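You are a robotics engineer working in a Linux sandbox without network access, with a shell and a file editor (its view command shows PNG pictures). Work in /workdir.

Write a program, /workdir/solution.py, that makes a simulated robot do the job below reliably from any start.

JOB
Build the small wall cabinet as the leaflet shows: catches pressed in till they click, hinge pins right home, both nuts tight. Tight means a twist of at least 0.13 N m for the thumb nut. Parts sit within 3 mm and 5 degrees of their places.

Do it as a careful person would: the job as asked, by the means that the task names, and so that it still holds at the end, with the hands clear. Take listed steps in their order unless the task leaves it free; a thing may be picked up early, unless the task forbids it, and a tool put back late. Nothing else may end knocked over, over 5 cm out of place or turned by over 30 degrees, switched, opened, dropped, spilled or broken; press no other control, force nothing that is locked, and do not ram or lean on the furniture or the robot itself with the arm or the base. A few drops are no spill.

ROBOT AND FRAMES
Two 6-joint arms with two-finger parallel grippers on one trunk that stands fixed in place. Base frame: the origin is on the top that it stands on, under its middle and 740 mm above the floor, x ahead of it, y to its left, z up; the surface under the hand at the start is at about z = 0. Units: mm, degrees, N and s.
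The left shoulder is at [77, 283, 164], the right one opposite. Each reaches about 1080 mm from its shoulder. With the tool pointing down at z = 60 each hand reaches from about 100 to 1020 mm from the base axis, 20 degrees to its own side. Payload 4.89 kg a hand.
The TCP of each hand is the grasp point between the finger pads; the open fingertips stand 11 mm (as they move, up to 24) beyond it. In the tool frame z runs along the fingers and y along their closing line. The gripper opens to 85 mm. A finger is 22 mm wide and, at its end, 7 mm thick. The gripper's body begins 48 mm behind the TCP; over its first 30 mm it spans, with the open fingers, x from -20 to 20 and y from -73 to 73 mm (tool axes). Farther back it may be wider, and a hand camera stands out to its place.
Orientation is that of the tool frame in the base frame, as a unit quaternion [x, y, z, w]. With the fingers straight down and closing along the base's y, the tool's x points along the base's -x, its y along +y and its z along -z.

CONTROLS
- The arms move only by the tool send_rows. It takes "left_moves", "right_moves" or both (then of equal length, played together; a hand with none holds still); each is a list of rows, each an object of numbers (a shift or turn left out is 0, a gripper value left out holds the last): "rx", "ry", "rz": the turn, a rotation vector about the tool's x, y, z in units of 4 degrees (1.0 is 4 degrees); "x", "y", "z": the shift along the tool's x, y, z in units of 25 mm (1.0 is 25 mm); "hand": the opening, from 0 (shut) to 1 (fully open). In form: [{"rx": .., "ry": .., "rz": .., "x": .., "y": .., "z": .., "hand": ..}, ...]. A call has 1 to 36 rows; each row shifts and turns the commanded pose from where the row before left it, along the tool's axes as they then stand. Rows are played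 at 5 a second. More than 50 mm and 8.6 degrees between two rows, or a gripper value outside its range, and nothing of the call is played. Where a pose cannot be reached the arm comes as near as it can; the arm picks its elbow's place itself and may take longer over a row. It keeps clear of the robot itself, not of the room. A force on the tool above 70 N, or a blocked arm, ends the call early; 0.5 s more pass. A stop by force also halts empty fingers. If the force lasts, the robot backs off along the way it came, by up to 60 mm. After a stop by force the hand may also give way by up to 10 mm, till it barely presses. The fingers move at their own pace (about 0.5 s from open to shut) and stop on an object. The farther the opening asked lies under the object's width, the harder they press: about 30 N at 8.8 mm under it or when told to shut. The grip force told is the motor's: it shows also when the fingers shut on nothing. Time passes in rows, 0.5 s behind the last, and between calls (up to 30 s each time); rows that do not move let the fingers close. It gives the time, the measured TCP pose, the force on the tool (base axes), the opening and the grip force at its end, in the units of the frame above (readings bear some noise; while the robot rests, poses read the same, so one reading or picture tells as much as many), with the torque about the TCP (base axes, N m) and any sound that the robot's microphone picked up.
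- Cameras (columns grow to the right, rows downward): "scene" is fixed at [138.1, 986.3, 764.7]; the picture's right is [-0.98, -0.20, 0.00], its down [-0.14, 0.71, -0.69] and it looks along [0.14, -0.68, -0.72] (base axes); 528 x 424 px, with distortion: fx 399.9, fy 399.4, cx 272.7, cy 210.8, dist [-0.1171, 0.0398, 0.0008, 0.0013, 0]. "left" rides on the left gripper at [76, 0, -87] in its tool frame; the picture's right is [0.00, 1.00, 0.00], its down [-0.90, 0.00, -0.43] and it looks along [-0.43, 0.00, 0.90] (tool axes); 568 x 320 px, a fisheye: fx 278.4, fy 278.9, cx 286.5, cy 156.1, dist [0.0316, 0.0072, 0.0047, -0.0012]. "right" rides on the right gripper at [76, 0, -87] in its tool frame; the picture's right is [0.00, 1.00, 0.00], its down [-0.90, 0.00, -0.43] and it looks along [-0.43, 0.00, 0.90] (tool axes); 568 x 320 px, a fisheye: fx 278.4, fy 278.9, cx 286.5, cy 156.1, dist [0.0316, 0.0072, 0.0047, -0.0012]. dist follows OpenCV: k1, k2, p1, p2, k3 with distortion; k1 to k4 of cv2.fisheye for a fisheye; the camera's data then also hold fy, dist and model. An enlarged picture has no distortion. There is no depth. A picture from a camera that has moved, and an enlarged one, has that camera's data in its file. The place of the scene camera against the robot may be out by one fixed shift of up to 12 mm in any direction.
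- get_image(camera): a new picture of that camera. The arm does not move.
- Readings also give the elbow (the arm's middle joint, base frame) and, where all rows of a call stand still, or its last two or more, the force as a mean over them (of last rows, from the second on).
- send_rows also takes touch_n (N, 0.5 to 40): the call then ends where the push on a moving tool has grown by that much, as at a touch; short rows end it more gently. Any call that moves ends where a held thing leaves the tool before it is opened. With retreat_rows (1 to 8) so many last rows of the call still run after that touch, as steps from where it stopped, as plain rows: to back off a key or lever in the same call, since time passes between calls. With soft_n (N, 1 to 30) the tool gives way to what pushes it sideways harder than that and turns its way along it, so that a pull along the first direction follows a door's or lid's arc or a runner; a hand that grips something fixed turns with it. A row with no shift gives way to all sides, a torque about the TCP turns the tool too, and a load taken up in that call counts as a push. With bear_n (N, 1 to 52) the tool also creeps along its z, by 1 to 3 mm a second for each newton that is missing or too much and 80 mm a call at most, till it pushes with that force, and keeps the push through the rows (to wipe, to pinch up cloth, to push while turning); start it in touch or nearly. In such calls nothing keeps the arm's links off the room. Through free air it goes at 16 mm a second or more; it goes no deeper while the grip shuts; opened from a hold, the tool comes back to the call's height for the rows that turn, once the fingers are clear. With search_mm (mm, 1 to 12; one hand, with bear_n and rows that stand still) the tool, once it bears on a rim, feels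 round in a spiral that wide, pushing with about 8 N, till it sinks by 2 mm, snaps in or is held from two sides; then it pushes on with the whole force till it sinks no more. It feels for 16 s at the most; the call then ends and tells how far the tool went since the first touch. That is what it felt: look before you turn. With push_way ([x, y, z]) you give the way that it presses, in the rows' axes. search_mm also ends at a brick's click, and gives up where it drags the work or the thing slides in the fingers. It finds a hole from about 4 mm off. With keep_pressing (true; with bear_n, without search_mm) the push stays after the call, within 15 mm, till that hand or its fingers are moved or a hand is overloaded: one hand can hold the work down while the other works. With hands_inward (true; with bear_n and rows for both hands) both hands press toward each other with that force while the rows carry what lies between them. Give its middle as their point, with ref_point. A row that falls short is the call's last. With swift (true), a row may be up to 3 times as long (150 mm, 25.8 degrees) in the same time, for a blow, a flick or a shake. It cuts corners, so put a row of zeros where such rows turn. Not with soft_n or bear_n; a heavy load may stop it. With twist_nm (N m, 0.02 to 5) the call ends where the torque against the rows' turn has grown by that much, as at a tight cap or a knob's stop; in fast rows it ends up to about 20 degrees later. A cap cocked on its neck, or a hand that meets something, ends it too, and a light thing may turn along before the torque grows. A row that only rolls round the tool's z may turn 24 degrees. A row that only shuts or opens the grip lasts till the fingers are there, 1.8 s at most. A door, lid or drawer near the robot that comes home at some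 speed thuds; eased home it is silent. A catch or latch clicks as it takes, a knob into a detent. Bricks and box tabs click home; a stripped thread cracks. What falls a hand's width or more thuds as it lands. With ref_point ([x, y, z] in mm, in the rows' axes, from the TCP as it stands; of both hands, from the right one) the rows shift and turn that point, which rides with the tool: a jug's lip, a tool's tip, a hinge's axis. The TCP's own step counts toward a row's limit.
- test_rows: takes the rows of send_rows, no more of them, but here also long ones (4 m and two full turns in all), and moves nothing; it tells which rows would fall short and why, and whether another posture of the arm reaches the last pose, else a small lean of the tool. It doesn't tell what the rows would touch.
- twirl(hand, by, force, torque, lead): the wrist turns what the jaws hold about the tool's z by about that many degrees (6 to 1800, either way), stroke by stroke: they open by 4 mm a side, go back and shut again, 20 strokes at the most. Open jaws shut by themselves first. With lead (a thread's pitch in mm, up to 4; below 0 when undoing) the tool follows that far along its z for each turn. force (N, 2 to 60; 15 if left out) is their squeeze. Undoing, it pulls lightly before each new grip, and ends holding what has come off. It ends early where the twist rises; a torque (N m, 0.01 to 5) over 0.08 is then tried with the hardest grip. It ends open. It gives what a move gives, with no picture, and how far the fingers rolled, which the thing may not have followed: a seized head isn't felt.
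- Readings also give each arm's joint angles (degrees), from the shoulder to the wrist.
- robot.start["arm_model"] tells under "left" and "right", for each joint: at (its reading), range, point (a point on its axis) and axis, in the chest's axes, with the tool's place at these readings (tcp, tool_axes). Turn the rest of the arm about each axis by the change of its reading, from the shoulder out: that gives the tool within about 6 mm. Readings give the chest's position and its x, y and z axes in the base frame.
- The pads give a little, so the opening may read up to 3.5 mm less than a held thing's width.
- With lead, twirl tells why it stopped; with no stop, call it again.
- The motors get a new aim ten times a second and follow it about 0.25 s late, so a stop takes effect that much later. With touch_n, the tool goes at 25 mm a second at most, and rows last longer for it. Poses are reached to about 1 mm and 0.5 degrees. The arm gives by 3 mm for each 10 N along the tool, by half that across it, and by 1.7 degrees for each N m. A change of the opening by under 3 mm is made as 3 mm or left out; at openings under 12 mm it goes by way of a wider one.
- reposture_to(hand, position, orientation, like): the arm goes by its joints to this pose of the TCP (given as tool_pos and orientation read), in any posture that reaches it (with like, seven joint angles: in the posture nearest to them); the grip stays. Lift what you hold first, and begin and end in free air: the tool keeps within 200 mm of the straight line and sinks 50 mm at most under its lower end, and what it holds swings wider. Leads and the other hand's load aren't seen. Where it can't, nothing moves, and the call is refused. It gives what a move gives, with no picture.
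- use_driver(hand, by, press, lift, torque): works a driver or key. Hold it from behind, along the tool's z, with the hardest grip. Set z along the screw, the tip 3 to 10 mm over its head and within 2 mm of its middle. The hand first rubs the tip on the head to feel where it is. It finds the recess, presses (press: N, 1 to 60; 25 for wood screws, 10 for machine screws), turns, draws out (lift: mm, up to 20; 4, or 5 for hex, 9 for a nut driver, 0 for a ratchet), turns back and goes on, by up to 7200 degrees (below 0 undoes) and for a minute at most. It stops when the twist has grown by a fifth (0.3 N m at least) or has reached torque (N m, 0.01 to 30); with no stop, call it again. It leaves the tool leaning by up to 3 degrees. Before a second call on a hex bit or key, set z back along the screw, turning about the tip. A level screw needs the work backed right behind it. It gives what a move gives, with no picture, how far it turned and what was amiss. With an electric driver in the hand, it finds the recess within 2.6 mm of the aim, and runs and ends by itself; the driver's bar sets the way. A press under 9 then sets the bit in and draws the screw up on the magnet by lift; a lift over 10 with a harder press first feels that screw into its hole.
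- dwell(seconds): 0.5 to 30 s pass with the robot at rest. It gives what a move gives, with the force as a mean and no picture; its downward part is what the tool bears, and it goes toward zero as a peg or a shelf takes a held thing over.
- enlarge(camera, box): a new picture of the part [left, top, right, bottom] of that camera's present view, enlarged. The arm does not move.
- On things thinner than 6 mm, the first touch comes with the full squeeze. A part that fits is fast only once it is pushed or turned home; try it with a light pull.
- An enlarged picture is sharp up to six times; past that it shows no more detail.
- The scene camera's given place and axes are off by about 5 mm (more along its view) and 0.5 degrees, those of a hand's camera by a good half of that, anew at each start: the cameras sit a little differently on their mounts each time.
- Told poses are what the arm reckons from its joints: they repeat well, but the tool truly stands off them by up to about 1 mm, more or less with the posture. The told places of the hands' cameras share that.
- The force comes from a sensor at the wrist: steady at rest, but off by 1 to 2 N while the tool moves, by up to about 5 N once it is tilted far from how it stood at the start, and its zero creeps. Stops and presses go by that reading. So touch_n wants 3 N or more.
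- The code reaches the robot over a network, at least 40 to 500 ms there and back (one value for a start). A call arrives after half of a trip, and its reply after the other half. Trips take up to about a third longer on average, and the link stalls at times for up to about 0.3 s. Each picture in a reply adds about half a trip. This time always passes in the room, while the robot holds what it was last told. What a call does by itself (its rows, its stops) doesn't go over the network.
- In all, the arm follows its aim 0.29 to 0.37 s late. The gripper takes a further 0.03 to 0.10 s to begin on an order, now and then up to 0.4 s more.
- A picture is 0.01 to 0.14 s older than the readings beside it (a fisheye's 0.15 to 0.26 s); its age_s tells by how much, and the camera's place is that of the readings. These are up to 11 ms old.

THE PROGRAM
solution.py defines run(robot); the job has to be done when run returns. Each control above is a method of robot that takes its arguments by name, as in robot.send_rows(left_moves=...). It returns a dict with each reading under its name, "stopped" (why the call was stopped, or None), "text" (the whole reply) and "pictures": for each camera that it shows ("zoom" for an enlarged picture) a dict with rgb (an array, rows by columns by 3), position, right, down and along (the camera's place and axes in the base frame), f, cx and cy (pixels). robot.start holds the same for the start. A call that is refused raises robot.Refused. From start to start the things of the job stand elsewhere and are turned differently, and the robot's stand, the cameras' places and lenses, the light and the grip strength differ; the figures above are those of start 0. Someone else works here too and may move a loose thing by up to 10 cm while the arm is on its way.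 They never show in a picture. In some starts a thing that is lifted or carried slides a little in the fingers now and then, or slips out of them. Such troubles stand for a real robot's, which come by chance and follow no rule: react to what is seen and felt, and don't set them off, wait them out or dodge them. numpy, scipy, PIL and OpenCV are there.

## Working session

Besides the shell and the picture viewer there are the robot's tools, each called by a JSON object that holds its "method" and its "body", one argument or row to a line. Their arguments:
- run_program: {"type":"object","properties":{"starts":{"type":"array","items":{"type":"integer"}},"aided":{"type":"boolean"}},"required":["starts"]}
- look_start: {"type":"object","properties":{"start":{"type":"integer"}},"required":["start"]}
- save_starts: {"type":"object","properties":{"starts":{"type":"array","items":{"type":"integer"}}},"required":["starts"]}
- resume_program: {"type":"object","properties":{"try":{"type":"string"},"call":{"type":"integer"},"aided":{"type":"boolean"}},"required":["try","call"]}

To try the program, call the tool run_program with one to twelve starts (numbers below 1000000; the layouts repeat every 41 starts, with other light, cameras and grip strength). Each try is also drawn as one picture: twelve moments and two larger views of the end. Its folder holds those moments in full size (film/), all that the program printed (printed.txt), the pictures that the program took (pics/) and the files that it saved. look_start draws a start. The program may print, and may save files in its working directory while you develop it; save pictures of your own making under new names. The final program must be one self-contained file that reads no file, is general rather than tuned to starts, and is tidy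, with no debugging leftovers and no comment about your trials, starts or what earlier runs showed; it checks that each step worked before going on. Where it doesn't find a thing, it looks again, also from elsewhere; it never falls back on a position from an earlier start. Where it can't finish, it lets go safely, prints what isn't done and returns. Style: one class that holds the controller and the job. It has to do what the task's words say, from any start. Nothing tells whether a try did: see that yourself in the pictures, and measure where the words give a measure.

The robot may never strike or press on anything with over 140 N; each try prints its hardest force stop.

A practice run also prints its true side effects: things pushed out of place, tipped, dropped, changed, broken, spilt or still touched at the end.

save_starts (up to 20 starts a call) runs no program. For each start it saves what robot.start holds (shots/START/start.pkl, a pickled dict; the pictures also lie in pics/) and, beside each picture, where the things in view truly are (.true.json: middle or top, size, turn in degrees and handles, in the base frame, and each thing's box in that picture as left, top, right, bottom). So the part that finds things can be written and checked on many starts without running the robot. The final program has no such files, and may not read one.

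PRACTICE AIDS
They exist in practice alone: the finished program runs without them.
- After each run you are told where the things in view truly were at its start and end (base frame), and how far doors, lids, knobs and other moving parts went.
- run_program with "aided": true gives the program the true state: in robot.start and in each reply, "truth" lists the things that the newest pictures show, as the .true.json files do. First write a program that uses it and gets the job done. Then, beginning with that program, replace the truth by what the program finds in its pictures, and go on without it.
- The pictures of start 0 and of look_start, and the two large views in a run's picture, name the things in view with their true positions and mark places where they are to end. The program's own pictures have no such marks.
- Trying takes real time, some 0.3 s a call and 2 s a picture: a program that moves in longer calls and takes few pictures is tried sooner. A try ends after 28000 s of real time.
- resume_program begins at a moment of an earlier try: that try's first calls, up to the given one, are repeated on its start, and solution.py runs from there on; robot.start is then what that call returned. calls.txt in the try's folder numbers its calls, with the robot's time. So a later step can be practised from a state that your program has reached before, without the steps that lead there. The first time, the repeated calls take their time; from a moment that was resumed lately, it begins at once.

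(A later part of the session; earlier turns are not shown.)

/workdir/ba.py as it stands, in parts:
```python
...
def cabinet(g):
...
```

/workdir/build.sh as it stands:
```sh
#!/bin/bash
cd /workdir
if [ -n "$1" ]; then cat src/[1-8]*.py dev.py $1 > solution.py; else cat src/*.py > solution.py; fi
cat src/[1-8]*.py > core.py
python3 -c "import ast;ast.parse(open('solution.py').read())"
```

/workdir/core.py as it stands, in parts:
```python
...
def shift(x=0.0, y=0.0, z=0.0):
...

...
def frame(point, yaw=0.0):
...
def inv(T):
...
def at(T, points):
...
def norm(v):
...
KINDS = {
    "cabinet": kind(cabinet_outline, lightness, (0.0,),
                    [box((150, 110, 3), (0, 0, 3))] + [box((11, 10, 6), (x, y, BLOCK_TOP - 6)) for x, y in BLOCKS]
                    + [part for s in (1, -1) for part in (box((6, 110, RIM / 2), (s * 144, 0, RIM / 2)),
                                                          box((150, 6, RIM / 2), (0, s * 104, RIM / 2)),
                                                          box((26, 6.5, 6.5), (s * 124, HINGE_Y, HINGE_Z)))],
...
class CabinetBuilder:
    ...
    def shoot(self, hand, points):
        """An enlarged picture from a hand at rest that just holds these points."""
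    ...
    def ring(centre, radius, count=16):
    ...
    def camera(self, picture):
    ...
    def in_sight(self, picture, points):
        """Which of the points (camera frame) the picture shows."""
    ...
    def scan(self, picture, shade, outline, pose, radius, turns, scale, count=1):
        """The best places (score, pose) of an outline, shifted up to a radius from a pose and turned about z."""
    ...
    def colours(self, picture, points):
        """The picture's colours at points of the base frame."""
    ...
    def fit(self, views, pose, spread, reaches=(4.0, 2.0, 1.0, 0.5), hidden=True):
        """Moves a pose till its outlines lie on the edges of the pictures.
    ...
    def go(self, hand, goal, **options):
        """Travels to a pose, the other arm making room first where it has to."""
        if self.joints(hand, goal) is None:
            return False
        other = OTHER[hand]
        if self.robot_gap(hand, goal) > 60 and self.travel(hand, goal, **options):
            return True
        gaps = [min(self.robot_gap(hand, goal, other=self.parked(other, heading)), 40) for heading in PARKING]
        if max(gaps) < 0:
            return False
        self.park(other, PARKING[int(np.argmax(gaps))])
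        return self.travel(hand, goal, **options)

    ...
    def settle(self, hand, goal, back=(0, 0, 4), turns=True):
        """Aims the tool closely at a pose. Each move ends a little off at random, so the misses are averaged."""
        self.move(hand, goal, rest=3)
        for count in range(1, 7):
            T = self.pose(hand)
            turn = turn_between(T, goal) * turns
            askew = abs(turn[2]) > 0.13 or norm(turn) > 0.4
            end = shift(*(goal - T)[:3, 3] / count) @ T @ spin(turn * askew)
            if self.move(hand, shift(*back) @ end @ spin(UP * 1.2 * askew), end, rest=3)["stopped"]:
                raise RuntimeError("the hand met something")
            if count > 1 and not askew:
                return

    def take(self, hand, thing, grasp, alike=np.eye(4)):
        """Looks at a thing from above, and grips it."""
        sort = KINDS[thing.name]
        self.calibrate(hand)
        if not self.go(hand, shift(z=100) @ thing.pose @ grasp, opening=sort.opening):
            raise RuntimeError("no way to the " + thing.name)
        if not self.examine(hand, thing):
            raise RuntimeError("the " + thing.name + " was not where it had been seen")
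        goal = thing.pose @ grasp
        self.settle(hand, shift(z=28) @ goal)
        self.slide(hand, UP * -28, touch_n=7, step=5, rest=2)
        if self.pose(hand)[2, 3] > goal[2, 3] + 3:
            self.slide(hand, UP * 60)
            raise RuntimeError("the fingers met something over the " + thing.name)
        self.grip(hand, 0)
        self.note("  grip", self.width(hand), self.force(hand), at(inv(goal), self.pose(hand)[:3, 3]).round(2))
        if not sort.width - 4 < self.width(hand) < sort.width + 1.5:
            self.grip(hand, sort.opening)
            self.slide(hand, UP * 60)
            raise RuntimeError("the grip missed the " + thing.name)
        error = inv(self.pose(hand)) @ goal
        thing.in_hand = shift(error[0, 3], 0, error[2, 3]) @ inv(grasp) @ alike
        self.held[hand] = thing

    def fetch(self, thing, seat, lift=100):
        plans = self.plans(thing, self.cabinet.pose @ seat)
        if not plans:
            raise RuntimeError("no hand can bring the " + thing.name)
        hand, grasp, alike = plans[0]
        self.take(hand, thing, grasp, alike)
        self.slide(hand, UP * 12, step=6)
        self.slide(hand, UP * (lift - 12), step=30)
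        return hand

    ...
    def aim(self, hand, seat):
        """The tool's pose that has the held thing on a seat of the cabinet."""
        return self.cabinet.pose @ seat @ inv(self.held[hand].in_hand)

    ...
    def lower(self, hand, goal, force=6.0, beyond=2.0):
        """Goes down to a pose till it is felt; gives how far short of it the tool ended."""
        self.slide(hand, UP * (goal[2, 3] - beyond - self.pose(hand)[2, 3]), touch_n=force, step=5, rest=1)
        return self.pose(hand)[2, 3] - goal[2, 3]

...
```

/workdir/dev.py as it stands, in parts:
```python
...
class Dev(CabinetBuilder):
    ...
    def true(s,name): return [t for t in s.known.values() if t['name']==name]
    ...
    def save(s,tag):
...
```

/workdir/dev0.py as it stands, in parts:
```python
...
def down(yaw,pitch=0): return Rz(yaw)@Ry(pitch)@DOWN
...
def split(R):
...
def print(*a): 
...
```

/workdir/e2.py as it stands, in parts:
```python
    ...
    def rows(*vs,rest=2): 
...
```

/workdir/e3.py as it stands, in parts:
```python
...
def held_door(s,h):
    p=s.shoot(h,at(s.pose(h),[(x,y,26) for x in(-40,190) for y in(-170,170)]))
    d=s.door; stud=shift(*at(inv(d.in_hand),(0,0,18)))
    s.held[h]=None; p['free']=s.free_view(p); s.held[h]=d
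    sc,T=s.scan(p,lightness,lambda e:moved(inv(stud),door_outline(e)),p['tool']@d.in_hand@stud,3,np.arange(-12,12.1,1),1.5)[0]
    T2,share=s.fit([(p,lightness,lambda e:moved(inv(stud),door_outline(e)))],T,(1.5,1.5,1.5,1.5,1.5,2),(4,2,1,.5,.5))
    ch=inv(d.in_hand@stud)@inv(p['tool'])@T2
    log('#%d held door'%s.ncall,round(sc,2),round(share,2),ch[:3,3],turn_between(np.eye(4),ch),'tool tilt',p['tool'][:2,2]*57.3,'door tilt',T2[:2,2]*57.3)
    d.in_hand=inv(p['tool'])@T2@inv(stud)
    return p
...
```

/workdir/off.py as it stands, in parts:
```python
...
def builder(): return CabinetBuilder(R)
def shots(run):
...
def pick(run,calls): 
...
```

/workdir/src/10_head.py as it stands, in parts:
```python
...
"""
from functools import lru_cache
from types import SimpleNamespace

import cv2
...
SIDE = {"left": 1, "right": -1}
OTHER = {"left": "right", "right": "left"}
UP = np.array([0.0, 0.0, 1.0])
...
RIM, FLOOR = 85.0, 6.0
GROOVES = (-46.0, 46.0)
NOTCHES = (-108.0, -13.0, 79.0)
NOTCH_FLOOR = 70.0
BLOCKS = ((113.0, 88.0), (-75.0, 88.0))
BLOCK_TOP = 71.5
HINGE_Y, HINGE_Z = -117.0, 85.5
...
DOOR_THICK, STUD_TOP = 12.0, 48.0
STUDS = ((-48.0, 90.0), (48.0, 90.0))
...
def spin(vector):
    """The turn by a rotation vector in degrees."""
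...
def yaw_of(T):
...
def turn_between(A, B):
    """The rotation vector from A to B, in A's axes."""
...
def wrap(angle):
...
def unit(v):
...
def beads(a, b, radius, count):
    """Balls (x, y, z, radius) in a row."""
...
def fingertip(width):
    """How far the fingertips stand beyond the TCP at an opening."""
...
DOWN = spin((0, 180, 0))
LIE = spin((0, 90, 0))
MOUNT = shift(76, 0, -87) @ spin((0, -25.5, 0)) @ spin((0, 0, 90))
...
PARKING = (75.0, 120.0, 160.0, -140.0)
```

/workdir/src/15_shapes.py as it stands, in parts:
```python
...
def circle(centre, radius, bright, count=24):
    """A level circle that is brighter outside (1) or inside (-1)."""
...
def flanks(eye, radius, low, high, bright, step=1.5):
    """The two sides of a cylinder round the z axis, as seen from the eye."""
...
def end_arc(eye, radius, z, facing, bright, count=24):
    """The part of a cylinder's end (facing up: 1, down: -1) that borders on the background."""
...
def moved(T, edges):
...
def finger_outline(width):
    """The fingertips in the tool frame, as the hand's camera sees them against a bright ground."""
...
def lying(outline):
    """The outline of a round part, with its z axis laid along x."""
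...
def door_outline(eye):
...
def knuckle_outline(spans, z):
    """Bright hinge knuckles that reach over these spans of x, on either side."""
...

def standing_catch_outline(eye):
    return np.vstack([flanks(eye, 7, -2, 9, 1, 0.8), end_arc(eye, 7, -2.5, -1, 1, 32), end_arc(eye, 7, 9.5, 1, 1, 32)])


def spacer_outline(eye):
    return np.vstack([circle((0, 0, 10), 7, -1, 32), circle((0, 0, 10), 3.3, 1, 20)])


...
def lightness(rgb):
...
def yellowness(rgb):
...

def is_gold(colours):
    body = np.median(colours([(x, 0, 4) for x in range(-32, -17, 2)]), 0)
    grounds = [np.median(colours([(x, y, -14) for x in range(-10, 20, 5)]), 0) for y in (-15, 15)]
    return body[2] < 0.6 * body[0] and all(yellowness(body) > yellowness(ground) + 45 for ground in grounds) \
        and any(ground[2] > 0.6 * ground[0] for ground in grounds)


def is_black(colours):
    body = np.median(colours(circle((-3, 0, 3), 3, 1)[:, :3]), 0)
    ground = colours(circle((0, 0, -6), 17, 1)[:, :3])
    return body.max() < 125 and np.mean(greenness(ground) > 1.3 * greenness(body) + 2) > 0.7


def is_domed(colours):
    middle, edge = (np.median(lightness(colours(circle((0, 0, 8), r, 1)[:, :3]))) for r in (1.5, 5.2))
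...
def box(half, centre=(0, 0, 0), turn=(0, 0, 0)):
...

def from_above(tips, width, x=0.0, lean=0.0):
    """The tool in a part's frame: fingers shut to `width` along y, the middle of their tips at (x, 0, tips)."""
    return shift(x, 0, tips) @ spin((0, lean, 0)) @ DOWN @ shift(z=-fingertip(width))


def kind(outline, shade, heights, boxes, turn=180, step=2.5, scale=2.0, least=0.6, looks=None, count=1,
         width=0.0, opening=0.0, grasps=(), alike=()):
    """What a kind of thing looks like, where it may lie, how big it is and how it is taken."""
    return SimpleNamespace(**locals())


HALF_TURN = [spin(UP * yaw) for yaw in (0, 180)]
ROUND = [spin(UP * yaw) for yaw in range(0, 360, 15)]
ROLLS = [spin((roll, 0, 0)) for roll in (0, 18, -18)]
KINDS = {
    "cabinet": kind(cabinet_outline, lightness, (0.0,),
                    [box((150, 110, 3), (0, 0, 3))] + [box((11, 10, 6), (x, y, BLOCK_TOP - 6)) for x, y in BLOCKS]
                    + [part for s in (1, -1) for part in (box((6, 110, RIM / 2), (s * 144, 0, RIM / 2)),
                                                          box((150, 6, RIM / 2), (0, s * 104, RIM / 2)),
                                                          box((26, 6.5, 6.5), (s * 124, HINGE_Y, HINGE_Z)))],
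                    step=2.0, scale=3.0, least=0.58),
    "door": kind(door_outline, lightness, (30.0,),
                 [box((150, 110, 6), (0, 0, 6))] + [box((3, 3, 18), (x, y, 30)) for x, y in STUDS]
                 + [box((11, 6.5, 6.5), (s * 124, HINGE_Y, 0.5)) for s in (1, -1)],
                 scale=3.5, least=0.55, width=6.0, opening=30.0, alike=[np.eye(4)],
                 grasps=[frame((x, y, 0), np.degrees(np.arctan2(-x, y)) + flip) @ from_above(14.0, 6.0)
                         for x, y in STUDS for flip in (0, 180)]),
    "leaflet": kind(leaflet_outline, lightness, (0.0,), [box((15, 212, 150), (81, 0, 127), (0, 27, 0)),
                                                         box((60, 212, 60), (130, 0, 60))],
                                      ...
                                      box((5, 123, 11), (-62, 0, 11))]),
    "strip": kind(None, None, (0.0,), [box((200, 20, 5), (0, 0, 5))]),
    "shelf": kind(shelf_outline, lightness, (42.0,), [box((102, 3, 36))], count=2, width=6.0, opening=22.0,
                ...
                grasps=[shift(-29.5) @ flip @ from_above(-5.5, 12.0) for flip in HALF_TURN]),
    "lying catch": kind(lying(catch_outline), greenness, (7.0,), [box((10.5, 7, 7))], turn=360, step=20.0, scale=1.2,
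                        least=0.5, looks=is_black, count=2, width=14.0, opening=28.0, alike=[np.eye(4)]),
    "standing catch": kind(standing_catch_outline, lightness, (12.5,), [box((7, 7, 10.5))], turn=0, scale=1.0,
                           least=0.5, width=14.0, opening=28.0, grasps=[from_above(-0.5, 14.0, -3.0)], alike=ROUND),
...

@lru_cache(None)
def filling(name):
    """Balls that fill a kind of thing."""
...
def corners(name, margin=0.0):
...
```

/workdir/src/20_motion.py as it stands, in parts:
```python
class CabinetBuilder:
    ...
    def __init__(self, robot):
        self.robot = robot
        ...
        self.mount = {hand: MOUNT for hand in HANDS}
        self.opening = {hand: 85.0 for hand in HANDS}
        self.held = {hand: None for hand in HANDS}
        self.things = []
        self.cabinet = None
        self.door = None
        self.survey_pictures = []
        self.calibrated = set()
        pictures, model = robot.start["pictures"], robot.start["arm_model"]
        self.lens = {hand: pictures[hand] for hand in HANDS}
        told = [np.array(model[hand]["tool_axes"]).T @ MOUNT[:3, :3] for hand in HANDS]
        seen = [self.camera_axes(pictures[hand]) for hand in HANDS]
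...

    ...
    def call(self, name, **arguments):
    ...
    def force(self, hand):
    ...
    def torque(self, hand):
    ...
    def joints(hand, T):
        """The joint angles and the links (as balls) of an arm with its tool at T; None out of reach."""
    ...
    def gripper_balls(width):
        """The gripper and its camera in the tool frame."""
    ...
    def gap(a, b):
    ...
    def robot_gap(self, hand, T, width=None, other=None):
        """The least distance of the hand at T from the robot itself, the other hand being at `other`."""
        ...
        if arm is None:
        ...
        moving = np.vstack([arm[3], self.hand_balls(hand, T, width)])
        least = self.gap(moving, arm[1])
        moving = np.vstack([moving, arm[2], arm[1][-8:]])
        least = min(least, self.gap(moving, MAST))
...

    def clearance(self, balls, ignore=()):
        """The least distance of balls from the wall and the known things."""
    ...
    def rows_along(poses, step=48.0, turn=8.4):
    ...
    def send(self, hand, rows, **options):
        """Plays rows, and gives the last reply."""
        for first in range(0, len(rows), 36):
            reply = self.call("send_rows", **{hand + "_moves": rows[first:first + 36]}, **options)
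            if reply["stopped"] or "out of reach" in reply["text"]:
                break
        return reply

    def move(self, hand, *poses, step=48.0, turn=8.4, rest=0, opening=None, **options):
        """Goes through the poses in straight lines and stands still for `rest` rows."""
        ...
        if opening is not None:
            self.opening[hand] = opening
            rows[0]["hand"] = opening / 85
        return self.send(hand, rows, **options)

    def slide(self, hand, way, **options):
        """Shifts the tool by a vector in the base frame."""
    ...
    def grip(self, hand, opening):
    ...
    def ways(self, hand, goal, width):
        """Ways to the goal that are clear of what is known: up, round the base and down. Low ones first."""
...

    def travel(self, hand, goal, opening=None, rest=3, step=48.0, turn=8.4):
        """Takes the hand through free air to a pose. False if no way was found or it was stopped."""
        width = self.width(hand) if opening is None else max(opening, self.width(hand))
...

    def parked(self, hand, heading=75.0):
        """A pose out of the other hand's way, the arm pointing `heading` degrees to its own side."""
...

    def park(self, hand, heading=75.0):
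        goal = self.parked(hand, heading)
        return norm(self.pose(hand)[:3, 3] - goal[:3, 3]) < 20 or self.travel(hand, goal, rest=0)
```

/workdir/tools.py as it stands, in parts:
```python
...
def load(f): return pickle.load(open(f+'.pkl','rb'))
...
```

```bash
cd /workdir && cat > t2.py <<'E'
from off import *
L={}
for n in range(30):
    seen={}
    for f in glob.glob('shots/%d/pics/*.true.json'%n)+glob.glob('shots/%d/*.true.json'%n):
        d=json.load(open(f)); d=d if isinstance(d,list) else d.get('things',d)
        for t in d: seen[(t['name'],tuple(t['centre']))]=t
    L[n]=list(seen.values())
    c=[t for t in L[n] if t['name']=='small cabinet'][0]; C=frame((*c['centre'][:2],0),c['yaw'])@shift(0,6.75,0)
    near=['%s%s:%d'%(t['name'].split()[-1][:3],tuple(int(x) for x in t['centre']),norm(np.array(t['centre'][:2])-(60,420))) for t in L[n] if norm(np.array(t['centre'][:2])-(60,420))<190 or norm(t['centre'][:2])<120]
    S=[at(C,(s*200,-117,0))[:2] for s in(1,-1)]
    bar=[t for t in L[n] if t['name']=='pull bar']
    print(n,len(L[n]),'cab',np.round(C[:2,3]),c['yaw'],'L/R dist of pin seats',[(int(norm(p-(60,420))),int(norm(p-(60,-420)))) for p in S],'bar',bar and bar[0]['centre'],*near)
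pickle.dump(L,open('layouts.pkl','wb'))
E
python3 t2.py | sed 's/\.0//g; s/L\/R dist of pin seats//'
```

```text
0 16 cab [405. 161.] -98  [(484, 447), (260, 835)] bar [366, -319, 4] pin(221, 335, 24):182 nut(132, 263, 9):172
1 16 cab [411. 180.] -92  [(491, 463), (243, 839)] bar [450, -299, 4] pin(215, 333, 24):177
2 16 cab [418. 345.] -90  [(365, 614), (271, 994)] bar [187, 29, 4] cat(215, 390, 12):157 nut(156, 490, 9):118
3 16 cab [382. -18.] -93  [(661, 284), (316, 644)] bar [343, -464, 10]
4 16 cab [370.  71.] -92  [(575, 348), (247, 722)] bar [295, -340, 22] pin(165, 283, 24):172 nut(62, 245, 9):175
5 16 cab [362.  98.] 4  [(663, 656), (466, 402)] bar [273, -329, 4] pin(165, 333, 24):136
6 16 cab [442.  26.] -98  [(622, 355), (344, 722)] bar [207, -292, 4]
7 16 cab [427. 147.] -79  [(570, 453), (235, 771)] bar [327, -356, 4] pin(215, 333, 24):177 spa(165, 297, 10):161
8 16 cab [397. -56.] -99  [(682, 264), (362, 632)] bar [358, -539, 4]
9 16 cab [416. 181.] -91  [(496, 466), (245, 838)] bar [314, -342, 4] pin(206, 365, 24):156 nut(131, 247, 9):187
10 16 cab [422. 225.] -86  [(478, 508), (231, 868)] bar [361, -273, 4] pin(224, 384, 24):167 cat(96, 273, 7):151
11 16 cab [421. 231.] -91  [(455, 512), (247, 888)] bar [472, -220, 9] pin(216, 434, 24):156 spa(79, 251, 10):170 cat(130, 280, 7):156 nut(191, 539, 9):176
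12 16 cab [415. 117.] -88  [(562, 413), (254, 768)] bar [406, -356, 22] nut(108, 239, 9):187
13 16 cab [431. 135.] -78  [(585, 448), (242, 757)] bar [356, -355, 4] pin(227, 330, 24):189 nut(172, 335, 9):140
14 16 cab [357. 102.] 179  [(220, 650), (539, 808)] bar [259, -328, 4] pin(165, 333, 24):136 spa(43, 97, 10):323
15 16 cab [397. 160.] -90  [(509, 438), (227, 810)] bar [220, -315, 8] pin(215, 333, 24):177 nut(139, 307, 9):137
16 16 cab [ 438. -166.] -86  [(839, 278), (465, 509)] bar [303, -632, 4] nut(92, -30, 9):451
17 16 cab [444. 191.] -91  [(501, 489), (271, 856)] bar [438, -267, 4] pin(215, 333, 24):177 cat(148, 374, 7):99
18 16 cab [429. 209.] -79  [(519, 503), (218, 831)] bar [234, -146, 4] spa(145, 358, 10):105 cat(149, 319, 7):134
19 16 cab [410. 115.] -91  [(552, 407), (257, 773)] bar [300, -390, 4]
20 16 cab [419. 199.] -74  [(538, 496), (201, 802)] bar [471, -304, 22] pin(215, 333, 24):177
21 16 cab [439. 146.] -81  [(571, 457), (250, 780)] bar [410, -303, 22] pin(217, 357, 24):169
22 16 cab [404. 165.] -78  [(546, 454), (205, 779)] bar [348, -284, 22] pin(204, 365, 24):154 cat(88, 240, 7):182 nut(190, 293, 19):181
23 16 cab [425.  66.] -104  [(557, 379), (326, 769)] bar [432, -445, 4] spa(114, -14, 10):437 cat(78, 4, 7):416
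24 16 cab [ 455. -150.] -93  [(809, 278), (464, 556)] bar [362, -632, 4]
25 16 cab [415.  98.] -90  [(573, 397), (267, 756)] bar [214, -394, 4]
26 16 cab [397.  76.] -98  [(560, 368), (280, 752)] bar [399, -342, 22] spa(156, 324, 10):135
27 16 cab [436. 195.] -83  [(521, 492), (238, 832)] bar [304, -326, 4] pin(215, 333, 24):177
28 16 cab [424. 191.] -94  [(481, 479), (261, 858)] bar [433, -318, 22] nut(157, 385, 9):103
29 16 cab [355.   7.] 1  [(724, 587), (542, 321)] bar [335, -375, 22] spa(50, 99, 10):321 cat(81, -9, 7):429
```

```bash
cd /workdir
./build.sh e3.py; cat > t2.py <<'E'
from off import *
for run,calls in (('016_start12',[51,62]),('016_start13',[52,69])):
  for p in pick('runs/'+run,calls):
    s=builder(); s.mount[p['hand']]=p['mount']
    T=min([t[1] for t in p['things'] if t[0]=='pin'],key=lambda T:norm(T[:2,3]-p['tool'][:2,3]))
    sc,T=s.scan(p,yellowness,KINDS['pin'].outline,T,14,np.arange(-10,10,2.),.75)[0]
    c=lambda pts:s.colours(p,at(T,pts))
    print(round(sc,2),np.median(c([(x, 0, 4) for x in range(-32, -17, 2)]),0),np.mean(c([(x, y, 4) for x in range(-32, -17, 2) for y in (-3.5,-2,0,2,3.5)]),0),[np.median(c([(x, y, -14) for x in range(-10, 20, 5)]), 0) for y in (-15, 15)])
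ims=[]
for run in sorted(glob.glob('runs/012_*')):
    s=builder(); P=[p for p in shots(run) if p['tag']=='survey']; s.things=pickle.load(open(run+'/things.pkl','rb'))
    xs,ys=np.meshgrid(np.arange(0,700,8.),np.arange(-750,850,8.)); pts=np.c_[xs.ravel(),ys.ravel(),np.full(xs.size,60.)]
    bare=np.zeros(len(pts),bool); seen=bare.copy()
    for p in P:
        rgb=cv2.GaussianBlur(p['rgb'],(0,0),1.5); ch=rgb/(rgb.sum(-1,keepdims=True)+1)
        g=ch[(p['free']>0)&(rgb.argmax(-1)==1)]; m=np.median(g,0)
        q=dict(p,rgb=ch); c=s.colours(q,pts); ok=s.in_sight(p,at(inv(s.camera(p)),pts))
        seen|=ok; bare|=ok&(norm(c-m)<0.03)
    print(run,m)
    im=np.dstack([seen&~bare,bare,~seen]).reshape(*xs.shape,3)*200.
    ims.append(cv2.resize(im,None,fx=2.2,fy=2.2,interpolation=cv2.INTER_NEAREST))
Image.fromarray(np.hstack(ims).astype('u1')).save('view/a.png')
E
python3 t2.py
```

```text
0.9 [255.   253.42 145.59] [180.4  131.06  39.7 ] [array([120.34, 106.81, 100.  ], dtype=float32), array([100.79,  90.7 ,  85.07], dtype=float32)]
0.89 [255.   255.   225.25] [163.09 115.57  51.89] [array([151.13, 136.14, 126.24], dtype=float32), array([154.01, 139.55, 129.64], dtype=float32)]
0.9 [255.  255.  218.4] [184.36 139.6   55.88] [array([127.68, 118.42, 107.39], dtype=float32), array([100.68,  93.6 ,  85.6 ], dtype=float32)]
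0.9 [164.  107.9  12.2] [112.82  69.36   7.74] [array([57.72, 55.3 , 50.44], dtype=float32), array([65.95, 62.55, 56.41], dtype=float32)]
runs/012_start11 [0.37 0.38 0.26]
runs/012_start12 [0.37 0.37 0.26]
runs/012_start13 [0.36 0.38 0.26]
runs/012_start17 [0.36 0.38 0.26]
runs/012_start2 [0.34 0.38 0.27]
runs/012_start20 [0.37 0.37 0.26]
runs/012_start5 [0.33 0.38 0.28]
runs/012_start9 [0.37 0.37 0.25]
numpy/_core/fromnumeric.py:3860: RuntimeWarning: Mean of empty slice.
  return _methods._mean(a, axis=axis, dtype=dtype,
numpy/_core/_methods.py:136: RuntimeWarning: invalid value encountered in divide
  ret = um.true_divide(
```

View /workdir/view/a.png

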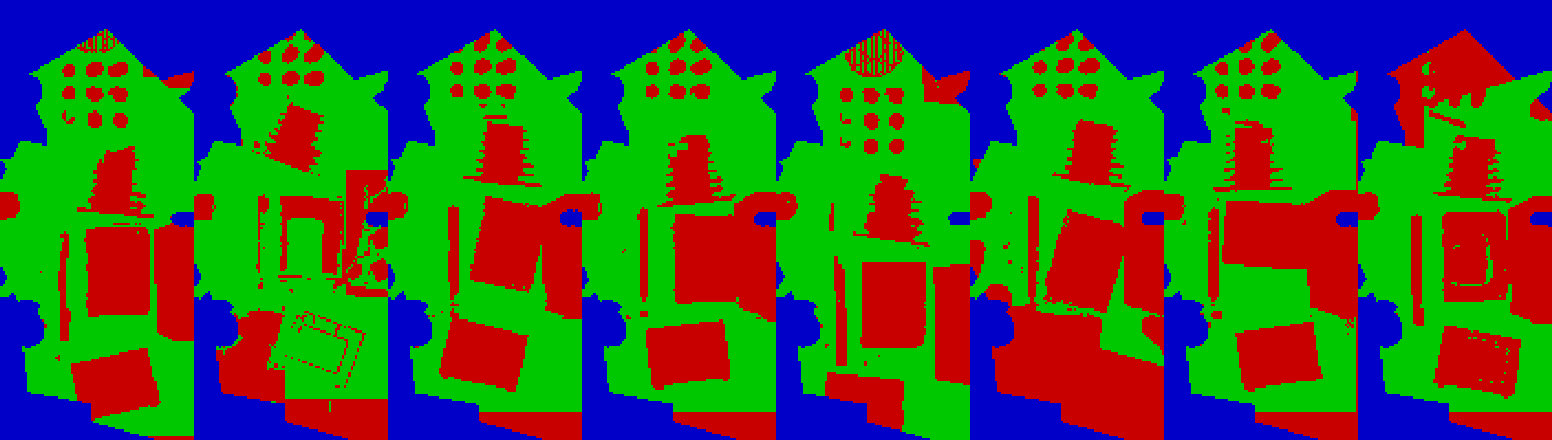

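```bash
cd /workdir && python3 - <<'E'
p='src/15_shapes.py'; s=open(p).read()
def rep(a,b,new):
    global s
    i=s.index(a); j=s.index(b,i); s=s[:i]+new+s[j:]
rep('def standing_catch_outline','def spacer_outline','''def magnet_outline(eye):
    return circle((0, 0, 10.5), 5.3, -1, 32)


def stud_outline(eye):
    """From the top of the stud down."""
    return np.vstack([flanks(eye, 3, -14, -1.5, 0, 0.6), end_arc(eye, 2.8, -0.5, 1, 0, 24)])


''')
rep('def is_gold','def is_black','''def is_gold(colours):
    body = np.mean(colours([(x, y, 4) for x in range(-32, -17, 2) for y in (-3.5, -2, 0, 2, 3.5)]), 0)
    grounds = [np.median(colours([(x, y, -14) for x in range(-10, 20, 5)]), 0) for y in (-15, 15)]
    return body[2] < 0.55 * body[0] and all(yellowness(body) > yellowness(ground) + 35 for ground in grounds) \\
        and any(ground[2] > 0.6 * ground[0] for ground in grounds)


def is_magnet(colours):
    disc, rim = (np.median(lightness(colours(circle((0, 0, 10), r, 1)[:, :3]))) for r in (2.5, 6.7))
    around = np.median(lightness(colours(circle((0, 0, 0), 15, 1)[:, :3])))
    return disc > 1.7 * rim and rim < 1.15 * around


''')
rep('def from_above','HALF_TURN =','''def from_above(tips, width, x=0.0, lean=0.0):
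    """A grasp: the tool in the part's frame, shut to `width` along y with the middle of its tips at (x, 0, tips)."""
    return shift(x, 0, tips) @ spin((0, lean, 0)) @ DOWN @ shift(z=-fingertip(width)), width


def leaning(bottom, width, x=0.0, leans=(20, -20, 35, -35, 50, -50)):
    """Grasps with a leaning tool, the lower corner of its tips just above the part's bottom."""
    return [from_above(bottom + 1 + 11 * abs(np.sin(a)), width, x - 7 * np.cos(a) * np.sign(a), np.degrees(a))
            for a in np.radians(leans)]


def turned(grasps, turns, x=0.0):
    """The grasps, turned about the vertical and shifted along x."""
    return [(shift(x) @ S @ T, width) for T, width in grasps for S in turns]


def kind(outline, shade, heights, boxes, turn=180, step=2.5, scale=2.0, least=0.6, looks=None, count=1,
         pitch=0.0, grasps=(), makeshift=(), alike=(np.eye(4),)):
    """What a kind of thing looks like, where it may lie, how big it is and how it is taken."""
    return SimpleNamespace(**locals())


''')
rep('    "door": kind(','    "leaflet": kind','''    "door": kind(door_outline, lightness, (30.0,),
                 [box((150, 110, 6), (0, 0, 6))] + [box((3, 3, 18), (x, y, 30)) for x, y in STUDS]
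                 + [box((11, 6.5, 6.5), (s * 124, HINGE_Y, 0.5)) for s in (1, -1)], scale=3.5, least=0.55,
                 grasps=[grasp for x, y in STUDS for grasp in turned(
                     [from_above(14.0, 6.0)], [frame((x, y, 0), np.degrees(np.arctan2(-x, y))) @ S for S in HALF_TURN])]),
''')
rep('    "strip": kind(','@lru_cache(None)','''    "strip": kind(None, None, (0.0,), [box((200, 20, 5), (0, 0, 5))] + [box((3, 3, 6), (x, 0, 16)) for x in (-55, 55)]),
    "shelf": kind(shelf_outline, lightness, (42.0,), [box((102, 3, 36))], count=2, grasps=[from_above(14.0, 6.0)],
                  alike=HALF_TURN),
    "divider": kind(divider_outline, lightness, (35.0,), [box((142, 3, 29))], step=2.0, grasps=[from_above(7.0, 6.0)],
                    alike=HALF_TURN),
    "rail": kind(lying(rail_outline), redness, (22.0, 4.0), [box((102.5, 4, 4))], step=3.0, count=3,
                 grasps=[from_above(-6.5, 8.0)], alike=HALF_TURN),
    "bar": kind(bar_outline, lightness, (4.0, 22.0), [box((80, 8, 4))], step=3.0, least=0.68, pitch=3.0,
                grasps=[from_above(-2.8, 16.0, x) for x in (0, 25, -25, 68, -68)], alike=HALF_TURN),
    "pin": kind(lying(pin_outline), yellowness, (24.0, 6.0), [box((10, 6, 6), (-25.5, 0, 0)), box((25, 2.5, 2.5), (10, 0, 0))],
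                turn=360, step=7.5, scale=1.5, looks=is_gold, count=2, alike=ROLLS,
                grasps=turned([from_above(-5.0, 12.0)], HALF_TURN[1:], -29.5),
                makeshift=turned([from_above(-5.0, 12.0)] + leaning(-6, 12.0), HALF_TURN, -25.5)),
    "lying catch": kind(lying(catch_outline), greenness, (7.0,), [box((10.5, 7, 7))], turn=360, step=20.0, scale=1.2,
                        least=0.5, looks=is_black, count=2, grasps=leaning(-7, 14.0, 3.5, (50,)),
                        makeshift=turned([from_above(-5.8, 14.0)] + leaning(-7, 14.0), HALF_TURN, 3.5)
                        + turned(leaning(-7, 21.0), [spin(UP * 90), spin(UP * -90)])),
    "standing catch": kind(magnet_outline, lightness, (12.5, 10.5), [box((7, 7, 10.5))], turn=0, scale=1.0, least=0.68,
                           looks=is_magnet, count=2, grasps=[from_above(-0.5, 14.0, -3.0)], makeshift=leaning(-5, 14.0),
                           alike=ROUND),
    "spacer": kind(spacer_outline, lightness, (10.0, 20.0), [box((7, 7, 10))], turn=0, scale=1.0, least=0.68, count=2,
                   grasps=[from_above(-4.0, 14.0)], makeshift=leaning(-9, 14.0), alike=ROUND),
    "nut": kind(nut_outline, lightness, (8.5, 18.5), [box((9, 9, 8.5))], turn=0, scale=1.0, least=0.68, looks=is_domed,
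                count=2, grasps=[from_above(-5.0, 20.0)], makeshift=leaning(-8.5, 20.0), alike=ROUND),
}


''')
open(p,'w').write(s)

p='src/20_motion.py'; s=open(p).read()
s=s.replace('''        self.opening = {hand: 85.0 for hand in HANDS}
''','').replace('''        self.door = None
        self.survey_pictures = []
''','''        self.survey_pictures = []
        self.clutter = np.array([[0.0, 0.0, -1000.0, 0.0]])
        self.mistaken = []
        self.hindered = []
''').replace('''            self.opening[hand] = opening
            rows[0]''','''            rows[0]''').replace('''        self.opening[hand] = opening
        return self.send''','''        return self.send''')
s=s.replace('''        least = self.gap(moving, arm[1])
''','''        least = min(self.gap(moving, arm[1]), 4 * (143 - arm[0][2]))
''')
s=s.replace('''            reply = self.call("send_rows", **{hand + "_moves": rows[first:first + 36]}, **options)
''','''            reply = self.call("send_rows", **{hand + "_moves": rows[first:first + 36]}, **options)
            self.check_load(hand)
''')
rep('    def travel','    def parked','''    def travel(self, hand, goal, then=(), opening=None, rest=3, step=48.0, turn=8.4):
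        """Takes the hand through free air to a pose from which it can go on to `then`. Gives what hinders, if anything."""
        width = self.width(hand) if opening is None else max(opening, self.width(hand))
        verdict = "the other arm or a thing"
        for way in islice(self.ways(hand, goal, width), 4):
            outline = self.rows_along([self.pose(hand), *way[len(way) // 28::len(way) // 28 + 1], goal, *then], 2000, 170)
            verdict = self.call("test_rows", **{hand + "_moves": outline})["text"]
            if "every row is in reach" in verdict:
                if self.move(hand, *way, step=step, turn=turn, rest=rest, opening=opening)["stopped"]:
                    raise RuntimeError("the hand met something on its way")
                return None if norm(self.pose(hand)[:3, 3] - goal[:3, 3]) < 12 else self.state["text"]
        return verdict

''')
s=s[:s.index('    def park(self')]+'''    def park(self, hand, heading=75.0):
        goal = self.parked(hand, heading)
        return norm(self.pose(hand)[:3, 3] - goal[:3, 3]) < 20 or not self.travel(hand, goal, rest=0)

    def go(self, hand, goal, then=(), **options):
        """Travels to a pose, the other arm making room first where it has to. False if it cannot be done."""
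        other = OTHER[hand]

        def room(place):
            return min(self.robot_gap(hand, T, other=place) for T in (goal, *then))

        rooms = {heading: min(room(self.parked(other, heading)), 50) for heading in PARKING}
        headings = sorted(PARKING, key=lambda heading: -rooms[heading])[:2]
        if rooms[headings[0]] < 0:
            return False
        for heading in [None] * int(room(None) >= rooms[headings[0]]) + headings:
            if heading is not None:
                self.park(other, heading)
            hindrance = self.travel(hand, goal, then, **options)
            if hindrance is None or "other arm" not in hindrance:
                return hindrance is None
        return False
'''
open(p,'w').write(s)
p='src/10_head.py'; s=open(p).read()
s=s.replace("from functools import lru_cache\n","from functools import lru_cache\nfrom itertools import islice\n").replace("BLOCK_TOP = 71.5","BLOCK_TOP = 70.5")
s=s.rstrip('\n')+'''
# Where the hands look from: first round, and for what is still missing then.
VIEWS = ((("left", (450, 600, 400), 0), ("left", (430, 230, 400), 0), ("left", (330, 520, 380), -80),
          ("left", (260, 170, 380), -100), ("right", (400, -170, 400), 0), ("right", (300, -380, 380), 60),
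          ("right", (240, -20, 380), 100)),
         (("right", (400, -560, 380), 0), ("right", (170, 30, 260), 100), ("right", (200, 290, 260), 80),
          ("left", (290, 560, 260), -100), ("left", (420, 800, 400), 0)))
'''
open(p,'w').write(s)
E
cat > src/40_find.py <<'E'

    # ------------------------------------------------------------------ finding things

    def add(self, name, pose):
        thing = SimpleNamespace(name=name, pose=pose, seat=None, in_hand=None, width=None)
        self.things.append(thing)
        return thing

    def forget(self, *things):
        self.things = [other for other in self.things if not any(other is thing for thing in things)]

    def loose(self, *names):
        return [thing for thing in self.things if thing.name in names and thing.seat is None]

    def fitted(self, name):
        return [thing for thing in self.things if thing.name == name and thing.seat is not None]

    def missing(self, name):
        """How many things of a kind have not been found."""
        return KINDS[name].count - sum(thing.name.split()[-1] == name.split()[-1] for thing in self.things)

    def set_cabinet(self, pose):
        self.cabinet.pose = pose
        for thing in self.things:
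            if thing.seat is not None:
                thing.pose = pose @ thing.seat

    @staticmethod
    def covers(thing, points, margin):
        outline, places = corners(thing.name, margin), at(inv(thing.pose), points)
        return ((places > outline.min(0)) & (places < outline.max(0)))[..., :2].all(-1)

    def taken_up(self, name, pose, but=None):
        """Whether another known thing is at this place."""
        carriers = ("strip", "rack") if KINDS[name].boxes[0][1][0] > 50 else ("strip",)
        return any(self.covers(thing, pose[:3, 3], 4.0) for thing in self.things
                   if thing is not but and thing.name not in carriers)

    def spot(self, picture, name, pose, radius, turns=None, count=40):
        """The places (score, pose) round a pose where a picture shows a thing of this kind, best first."""
        sort = KINDS[name]
        turns = np.arange(0, max(sort.turn, 1), sort.step) if turns is None else turns
        scale = min(sort.scale, max(radius / 30, sort.scale / 2))
        return [(score, T) for score, T in self.scan(picture, sort.shade, sort.outline, pose, radius, turns, scale, count)
                if score > sort.least and (not sort.looks or sort.looks(lambda points: self.colours(picture, at(T, points))))]

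    def pick_out(self, name, pictures):
        """Adds the missing things of a kind where the pictures show them best."""
        sort, found = KINDS[name], []
        for picture in pictures if self.missing(name) else ():
            for score, T in self.spot(picture, name, frame((*at(picture["tool"], (-20, 0, 0))[:2], sort.heights[0])), 330):
                score -= 0.12 * sum(other == name and norm(place - T[:2, 3]) < 20 for other, place in self.mistaken)
                if score > sort.least and 0 < T[0, 3] < 640 and norm(self.clutter[:, :2] - T[:2, 3]).min() > 12:
                    found.append((score, T, picture))
        for _, T, picture in sorted(found, key=lambda entry: -entry[0]):
            if self.missing(name) and not self.taken_up(name, T):
                self.add(name, self.hinge_side(picture, name, T) if name in ("cabinet", "door") else T)

    def hinge_side(self, picture, name, pose):
        """The pose or its half turn, whichever has the knuckles where the picture shows them."""
        outline = knuckle_outline(((98, 112), (136, 150)), HINGE_Z) if name == "cabinet" else knuckle_outline(((113, 135),), 0.5)
        pose, _ = self.fit([(picture, lightness, KINDS[name].outline)], pose, (5, 5, 5, 0, 0, 2), (4, 2, 1))
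        return max((pose @ S for S in HALF_TURN),
                   key=lambda T: self.scan(picture, lightness, outline, T, 4, (0,), 1.0)[0][0])

    def against_table(self, points):
        """Which of the points the survey saw at all, and which of them with the bare table behind."""
        seen, bare = np.zeros((2, len(points)), bool)
        for picture in self.survey_pictures:
            rgb = cv2.GaussianBlur(picture["rgb"], (0, 0), 1.5)
            hues = rgb / (rgb.sum(-1, keepdims=True) + 1)
            free = hues[picture["free"] > 0]
            green = free @ (-0.75, 1, -0.25)
            table = np.median(free[green >= np.percentile(green, 75)], 0)
            shown = self.in_sight(picture, at(inv(self.camera(picture)), points))
            seen |= shown
            bare |= shown & (norm(self.colours(dict(picture, rgb=hues), points) - table) < 0.035)
        return seen, bare

    def map_clutter(self):
        """Notes tall things that are not part of the job."""
        xs, ys = np.meshgrid(np.arange(100, 640, 8.0), np.arange(-760, -150, 8.0))
        points = np.c_[xs.ravel(), ys.ravel(), np.full(xs.size, 65.0)]
        seen, bare = self.against_table(points)
        strange = seen & ~bare
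        for thing in self.things:
            strange &= ~self.covers(thing, points, 25.0)
        strange = cv2.morphologyEx(strange.reshape(xs.shape).astype(np.uint8), cv2.MORPH_OPEN, np.ones((4, 4)))
        columns = points[strange.ravel() > 0]
        self.clutter = np.vstack([(0, 0, -1000, 0), *(np.c_[columns[:, :2], np.full((len(columns), 2), (z, 5))]
                                                      for z in (25, 45, 62, 80))])

    def add_fixtures(self, pictures):
        """The leaflet behind the cabinet, the rack under the boards and the strip under the pins."""
        if self.missing("leaflet"):
            far_side = at(self.cabinet.pose, corners("cabinet"))[:, 0].max()
            behind = frame((far_side + 30, self.cabinet.pose[1, 3], 0))
            leaflets = [entry for picture in pictures for entry in self.spot(picture, "leaflet", behind, 140, (-2, 0, 2))
                        if 0 < entry[1][0, 3] - far_side < 130]
            self.add("leaflet", max(leaflets, key=lambda entry: entry[0])[1] if leaflets else shift(-15) @ behind)
        divider, rails = self.loose("divider"), self.loose("rail")
        if divider and rails:
            self.forget(*self.loose("rack"))
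            side = np.sign(at(inv(divider[0].pose), rails[0].pose[:3, 3])[1])
            self.add("rack", divider[0].pose @ shift(0, side * 106, -35))
        pins = [thing.pose[:3, 3] for thing in self.loose("pin")]
        if len(pins) == 2 and abs(norm(pins[1] - pins[0]) - 322) < 25:
            self.forget(*self.loose("strip"))
            along = pins[1] - pins[0]
            self.add("strip", frame((*np.mean(pins, 0)[:2], 0), np.degrees(np.arctan2(along[1], along[0]))))

    def take_stock(self):
        """Notes where the parts that are not fitted yet lie in the survey's pictures."""
        pictures = self.survey_pictures
        self.forget(*self.loose(*PARTS))
        self.clutter = self.clutter[:1]
        self.pick_out("cabinet", pictures)
        if self.missing("cabinet"):
            return
        self.cabinet, = self.loose("cabinet")
        for name in PARTS[:6]:
            self.add_fixtures(pictures)
            self.pick_out(name, pictures)
        self.add_fixtures(pictures)
        self.map_clutter()
        for name in PARTS[6:]:
            self.pick_out(name, pictures)

    def survey(self):
        """Looks over the table, and from more places if something is missing."""
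        self.survey_pictures = []
        for views in VIEWS:
            for hand, place, yaw in views:
                if self.go(hand, frame(place, yaw) @ DOWN, opening=85):
                    sight = at(self.pose(hand) @ MOUNT, [(-198, -270, 300), (198, 126, 300)])
                    self.survey_pictures.append(self.shoot(hand, sight))
            self.take_stock()
            if not self.mistaken and not any(self.missing(name) for name in PARTS):
                break
        self.note("stock", [(t.name, *t.pose[:2, 3].round().tolist(), round(yaw_of(t.pose))) for t in self.things if t.seat is None])
        if self.cabinet is None:
            raise RuntimeError("the cabinet was not found")

    def examine(self, hand, thing, radius=14.0):
        """Measures a thing from where the hand is; False if it is not within the radius of its known place."""
        sort = KINDS[thing.name]
        picture = self.shoot(hand, at(thing.pose, corners(thing.name, radius + 6)))
        turns = np.arange(-3 * sort.step, 3.1 * sort.step, sort.step / 2) if sort.turn else (0,)
        if thing.name == "lying catch":
            turns = np.arange(0, 360, 10)
        eye, found = self.camera(picture)[:3, 3], []
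        for height in {round(thing.pose[2, 3]), *sort.heights}:
            guess = shift(*(thing.pose[:3, 3] - eye) * (height - thing.pose[2, 3]) / (thing.pose[2, 3] - eye[2])) @ thing.pose
            for _, T in [entry for entry in self.spot(picture, thing.name, guess, radius, turns, 5)
                         if not self.taken_up(thing.name, entry[1], thing)][:1]:
                T, share = self.fit([(picture, sort.shade, sort.outline)], T,
                                    (3, 3, 0.3 + 2 * sort.pitch, 0, sort.pitch, 5 * bool(sort.turn)), (2, 1, 0.5, 0.3))
                found.append((norm(T[:2, 3] - thing.pose[:2, 3]), share, T))
        self.note(thing.name, "examine", [(round(d, 1), round(share, 2), T[:3, 3].round(1), round(yaw_of(T), 1), round(57.3 * T[2, 0], 1)) for d, share, T in found])
        if found:
            thing.pose = min(found, key=lambda entry: 0.04 * entry[0] - entry[1])[2]
        return bool(found)

    def find_cabinet(self, picture, radius=12.0):
        """Measures the cabinet in a picture; False if it is not within the radius of its known place."""
        shut = self.fitted("door")
        outline, offset = (door_outline, shut[0].seat) if shut else (cabinet_outline, np.eye(4))
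        span = 3.0 if radius < 30 else 30.0
        score, pose = self.scan(picture, lightness, outline, self.cabinet.pose @ offset, radius,
                                np.arange(-span, span + 0.1, 1.0), 1.5 if radius < 30 else 2.5)[0]
        pose, share = self.fit([(picture, lightness, outline)], pose, (4, 4, 0.5, 0.05, 0.05, 2), (2.5, 1.2, 0.6, 0.4))
        pose = pose @ inv(offset)
        self.note("cabinet", round(score, 2), round(share, 2), pose[:3, 3].round(2), round(yaw_of(pose), 2))
        if share < 0.7 or score < 0.45:
            return False
        self.set_cabinet(frame(pose[:3, 3], yaw_of(pose)))
        return True

    def glance(self, hand):
        """Measures the cabinet from where the hand is."""
        picture = self.shoot(hand, at(self.cabinet.pose, corners("cabinet", 8))[1::2])
        return self.find_cabinet(picture)

    def over_cabinet(self, hand, height, opening=None):
        """Takes the hand over the cabinet, the camera looking across it."""
        centre = self.cabinet.pose[:3, 3]
        yaw = (yaw_of(self.cabinet.pose) + 45) % 90 - 45
        towards = unit(np.array([60.0, 420.0 * SIDE[hand], 0.0]) - centre)
        return any(self.go(hand, frame(centre + nearer * towards, yaw) @ shift(-25, 0, height) @ DOWN, opening=opening)
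                   for nearer in (0, 40, 80, 130))

    def look_for_cabinet(self, hand):
        for height, radius in ((250, 130), (340, 160)):
            if self.over_cabinet(hand, height):
                picture = self.shoot(hand, at(self.cabinet.pose, corners("cabinet", height / 5)))
                if self.find_cabinet(picture) or self.find_cabinet(picture, radius):
                    return picture
        raise RuntimeError("the cabinet was not found")

    def calibrate(self, hand):
        """Finds how the camera sits on the hand: its tilt from the cabinet's rim, its place from the fingers."""
        high = self.look_for_cabinet(hand)
        rim, share = self.fit([(high, lightness, cabinet_outline)], self.cabinet.pose, (5, 5, 5, 1, 1, 1), (2, 1, 0.5, 0.5))
        if share > 0.8:
            turn = spin(high["tool"][:3, :3].T @ np.degrees(np.cross(rim[:3, 2], UP)))
            self.mount[hand] = shift(*MOUNT[:3, 3]) @ turn @ shift(*-MOUNT[:3, 3]) @ MOUNT
        views = []
        for opening in (24.0, 70.0):
            self.over_cabinet(hand, 150, opening)
            half, tip = self.width(hand) / 2 + 14, fingertip(self.width(hand))
            picture = self.shoot(hand, at(self.pose(hand), [(11, y, z) for y in (-half, half) for z in (tip + 12, tip - 20)]))
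            picture["tool"] = np.eye(4)
            views.append((picture, lightness, lambda eye, width=picture["width"]: finger_outline(width)))
        fingers, _ = self.fit(views[:1], np.eye(4), (6, 6, 0, 0, 0, 0), (7, 3, 1), hidden=False)
        fingers, share = self.fit(views, fingers, (4, 4, 4, 0, 0, 0.5), (3, 1.5, 0.6, 0.3), hidden=False)
        self.mount[hand] = inv(fingers) @ self.mount[hand]
        self.note("mount", hand, round(share, 2), (self.mount[hand] - MOUNT)[:3, 3].round(2), turn_between(MOUNT, self.mount[hand]).round(2))
        self.calibrated.add(hand)
        self.find_cabinet(high)
E
cat >> src/15_shapes.py <<'E'
E
python3 - <<'E'
p='/workdir/src/15_shapes.py'; s=open(p).read()
s=s.replace('''makeshift=leaning(-8.5, 20.0), alike=ROUND),
}
''','''makeshift=leaning(-8.5, 20.0), alike=ROUND),
}
PARTS = ("door", "shelf", "divider", "rail", "bar", "pin", "spacer", "nut", "standing catch", "lying catch")
''')
open(p,'w').write(s)
E
cat > src/50_handle.py <<'E'

    # ------------------------------------------------------------------ taking and placing

    def ease(self, hand, T, width, thing, lift):
        """How well the hand can work at T on a thing, coming from `lift` behind; below 0 where it cannot."""
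        behind = T @ shift(z=-lift)
        arms = [self.joints(hand, pose) for pose in (T, behind)]
        if None in arms:
            return -np.inf
        gripper = self.gripper_balls(width)
        balls = np.vstack([np.c_[at(T, gripper[:, :3]), gripper[:, 3]], arms[0][3]])
        room = self.clearance(balls, [thing]) + 1
        if room < 0 or (balls[:, 2] - balls[:, 3]).min() < -0.5:
            return -np.inf
        robot = -np.inf
        for heading in PARKING:
            other = self.parked(OTHER[hand], heading)
            robot = max(robot, min(self.robot_gap(hand, pose, width, other) for pose in (T, behind)))
            if robot > 45:
                break
        if robot < 0:
            return -np.inf
        sight = self.clearance(beads(at(behind, MOUNT[:3, 3]), at(T, (0, 0, 10)), 4, 30), [thing]) > 0
        tried = sum(np.exp(-norm((T - H)[:3, 3]) / 30 - min(norm(turn_between(T, H @ S)) for S in HALF_TURN) / 30)
                    for other, H in self.hindered if other == hand)
        merit = 200 + 2 * min(room, 12) + 1.5 * min(robot, 45) + 25 * sight + min(arms[0][0][2], 60) / 3 \
            + 3 * min(self.gap(balls, self.clutter), 10) - 80 * tried \
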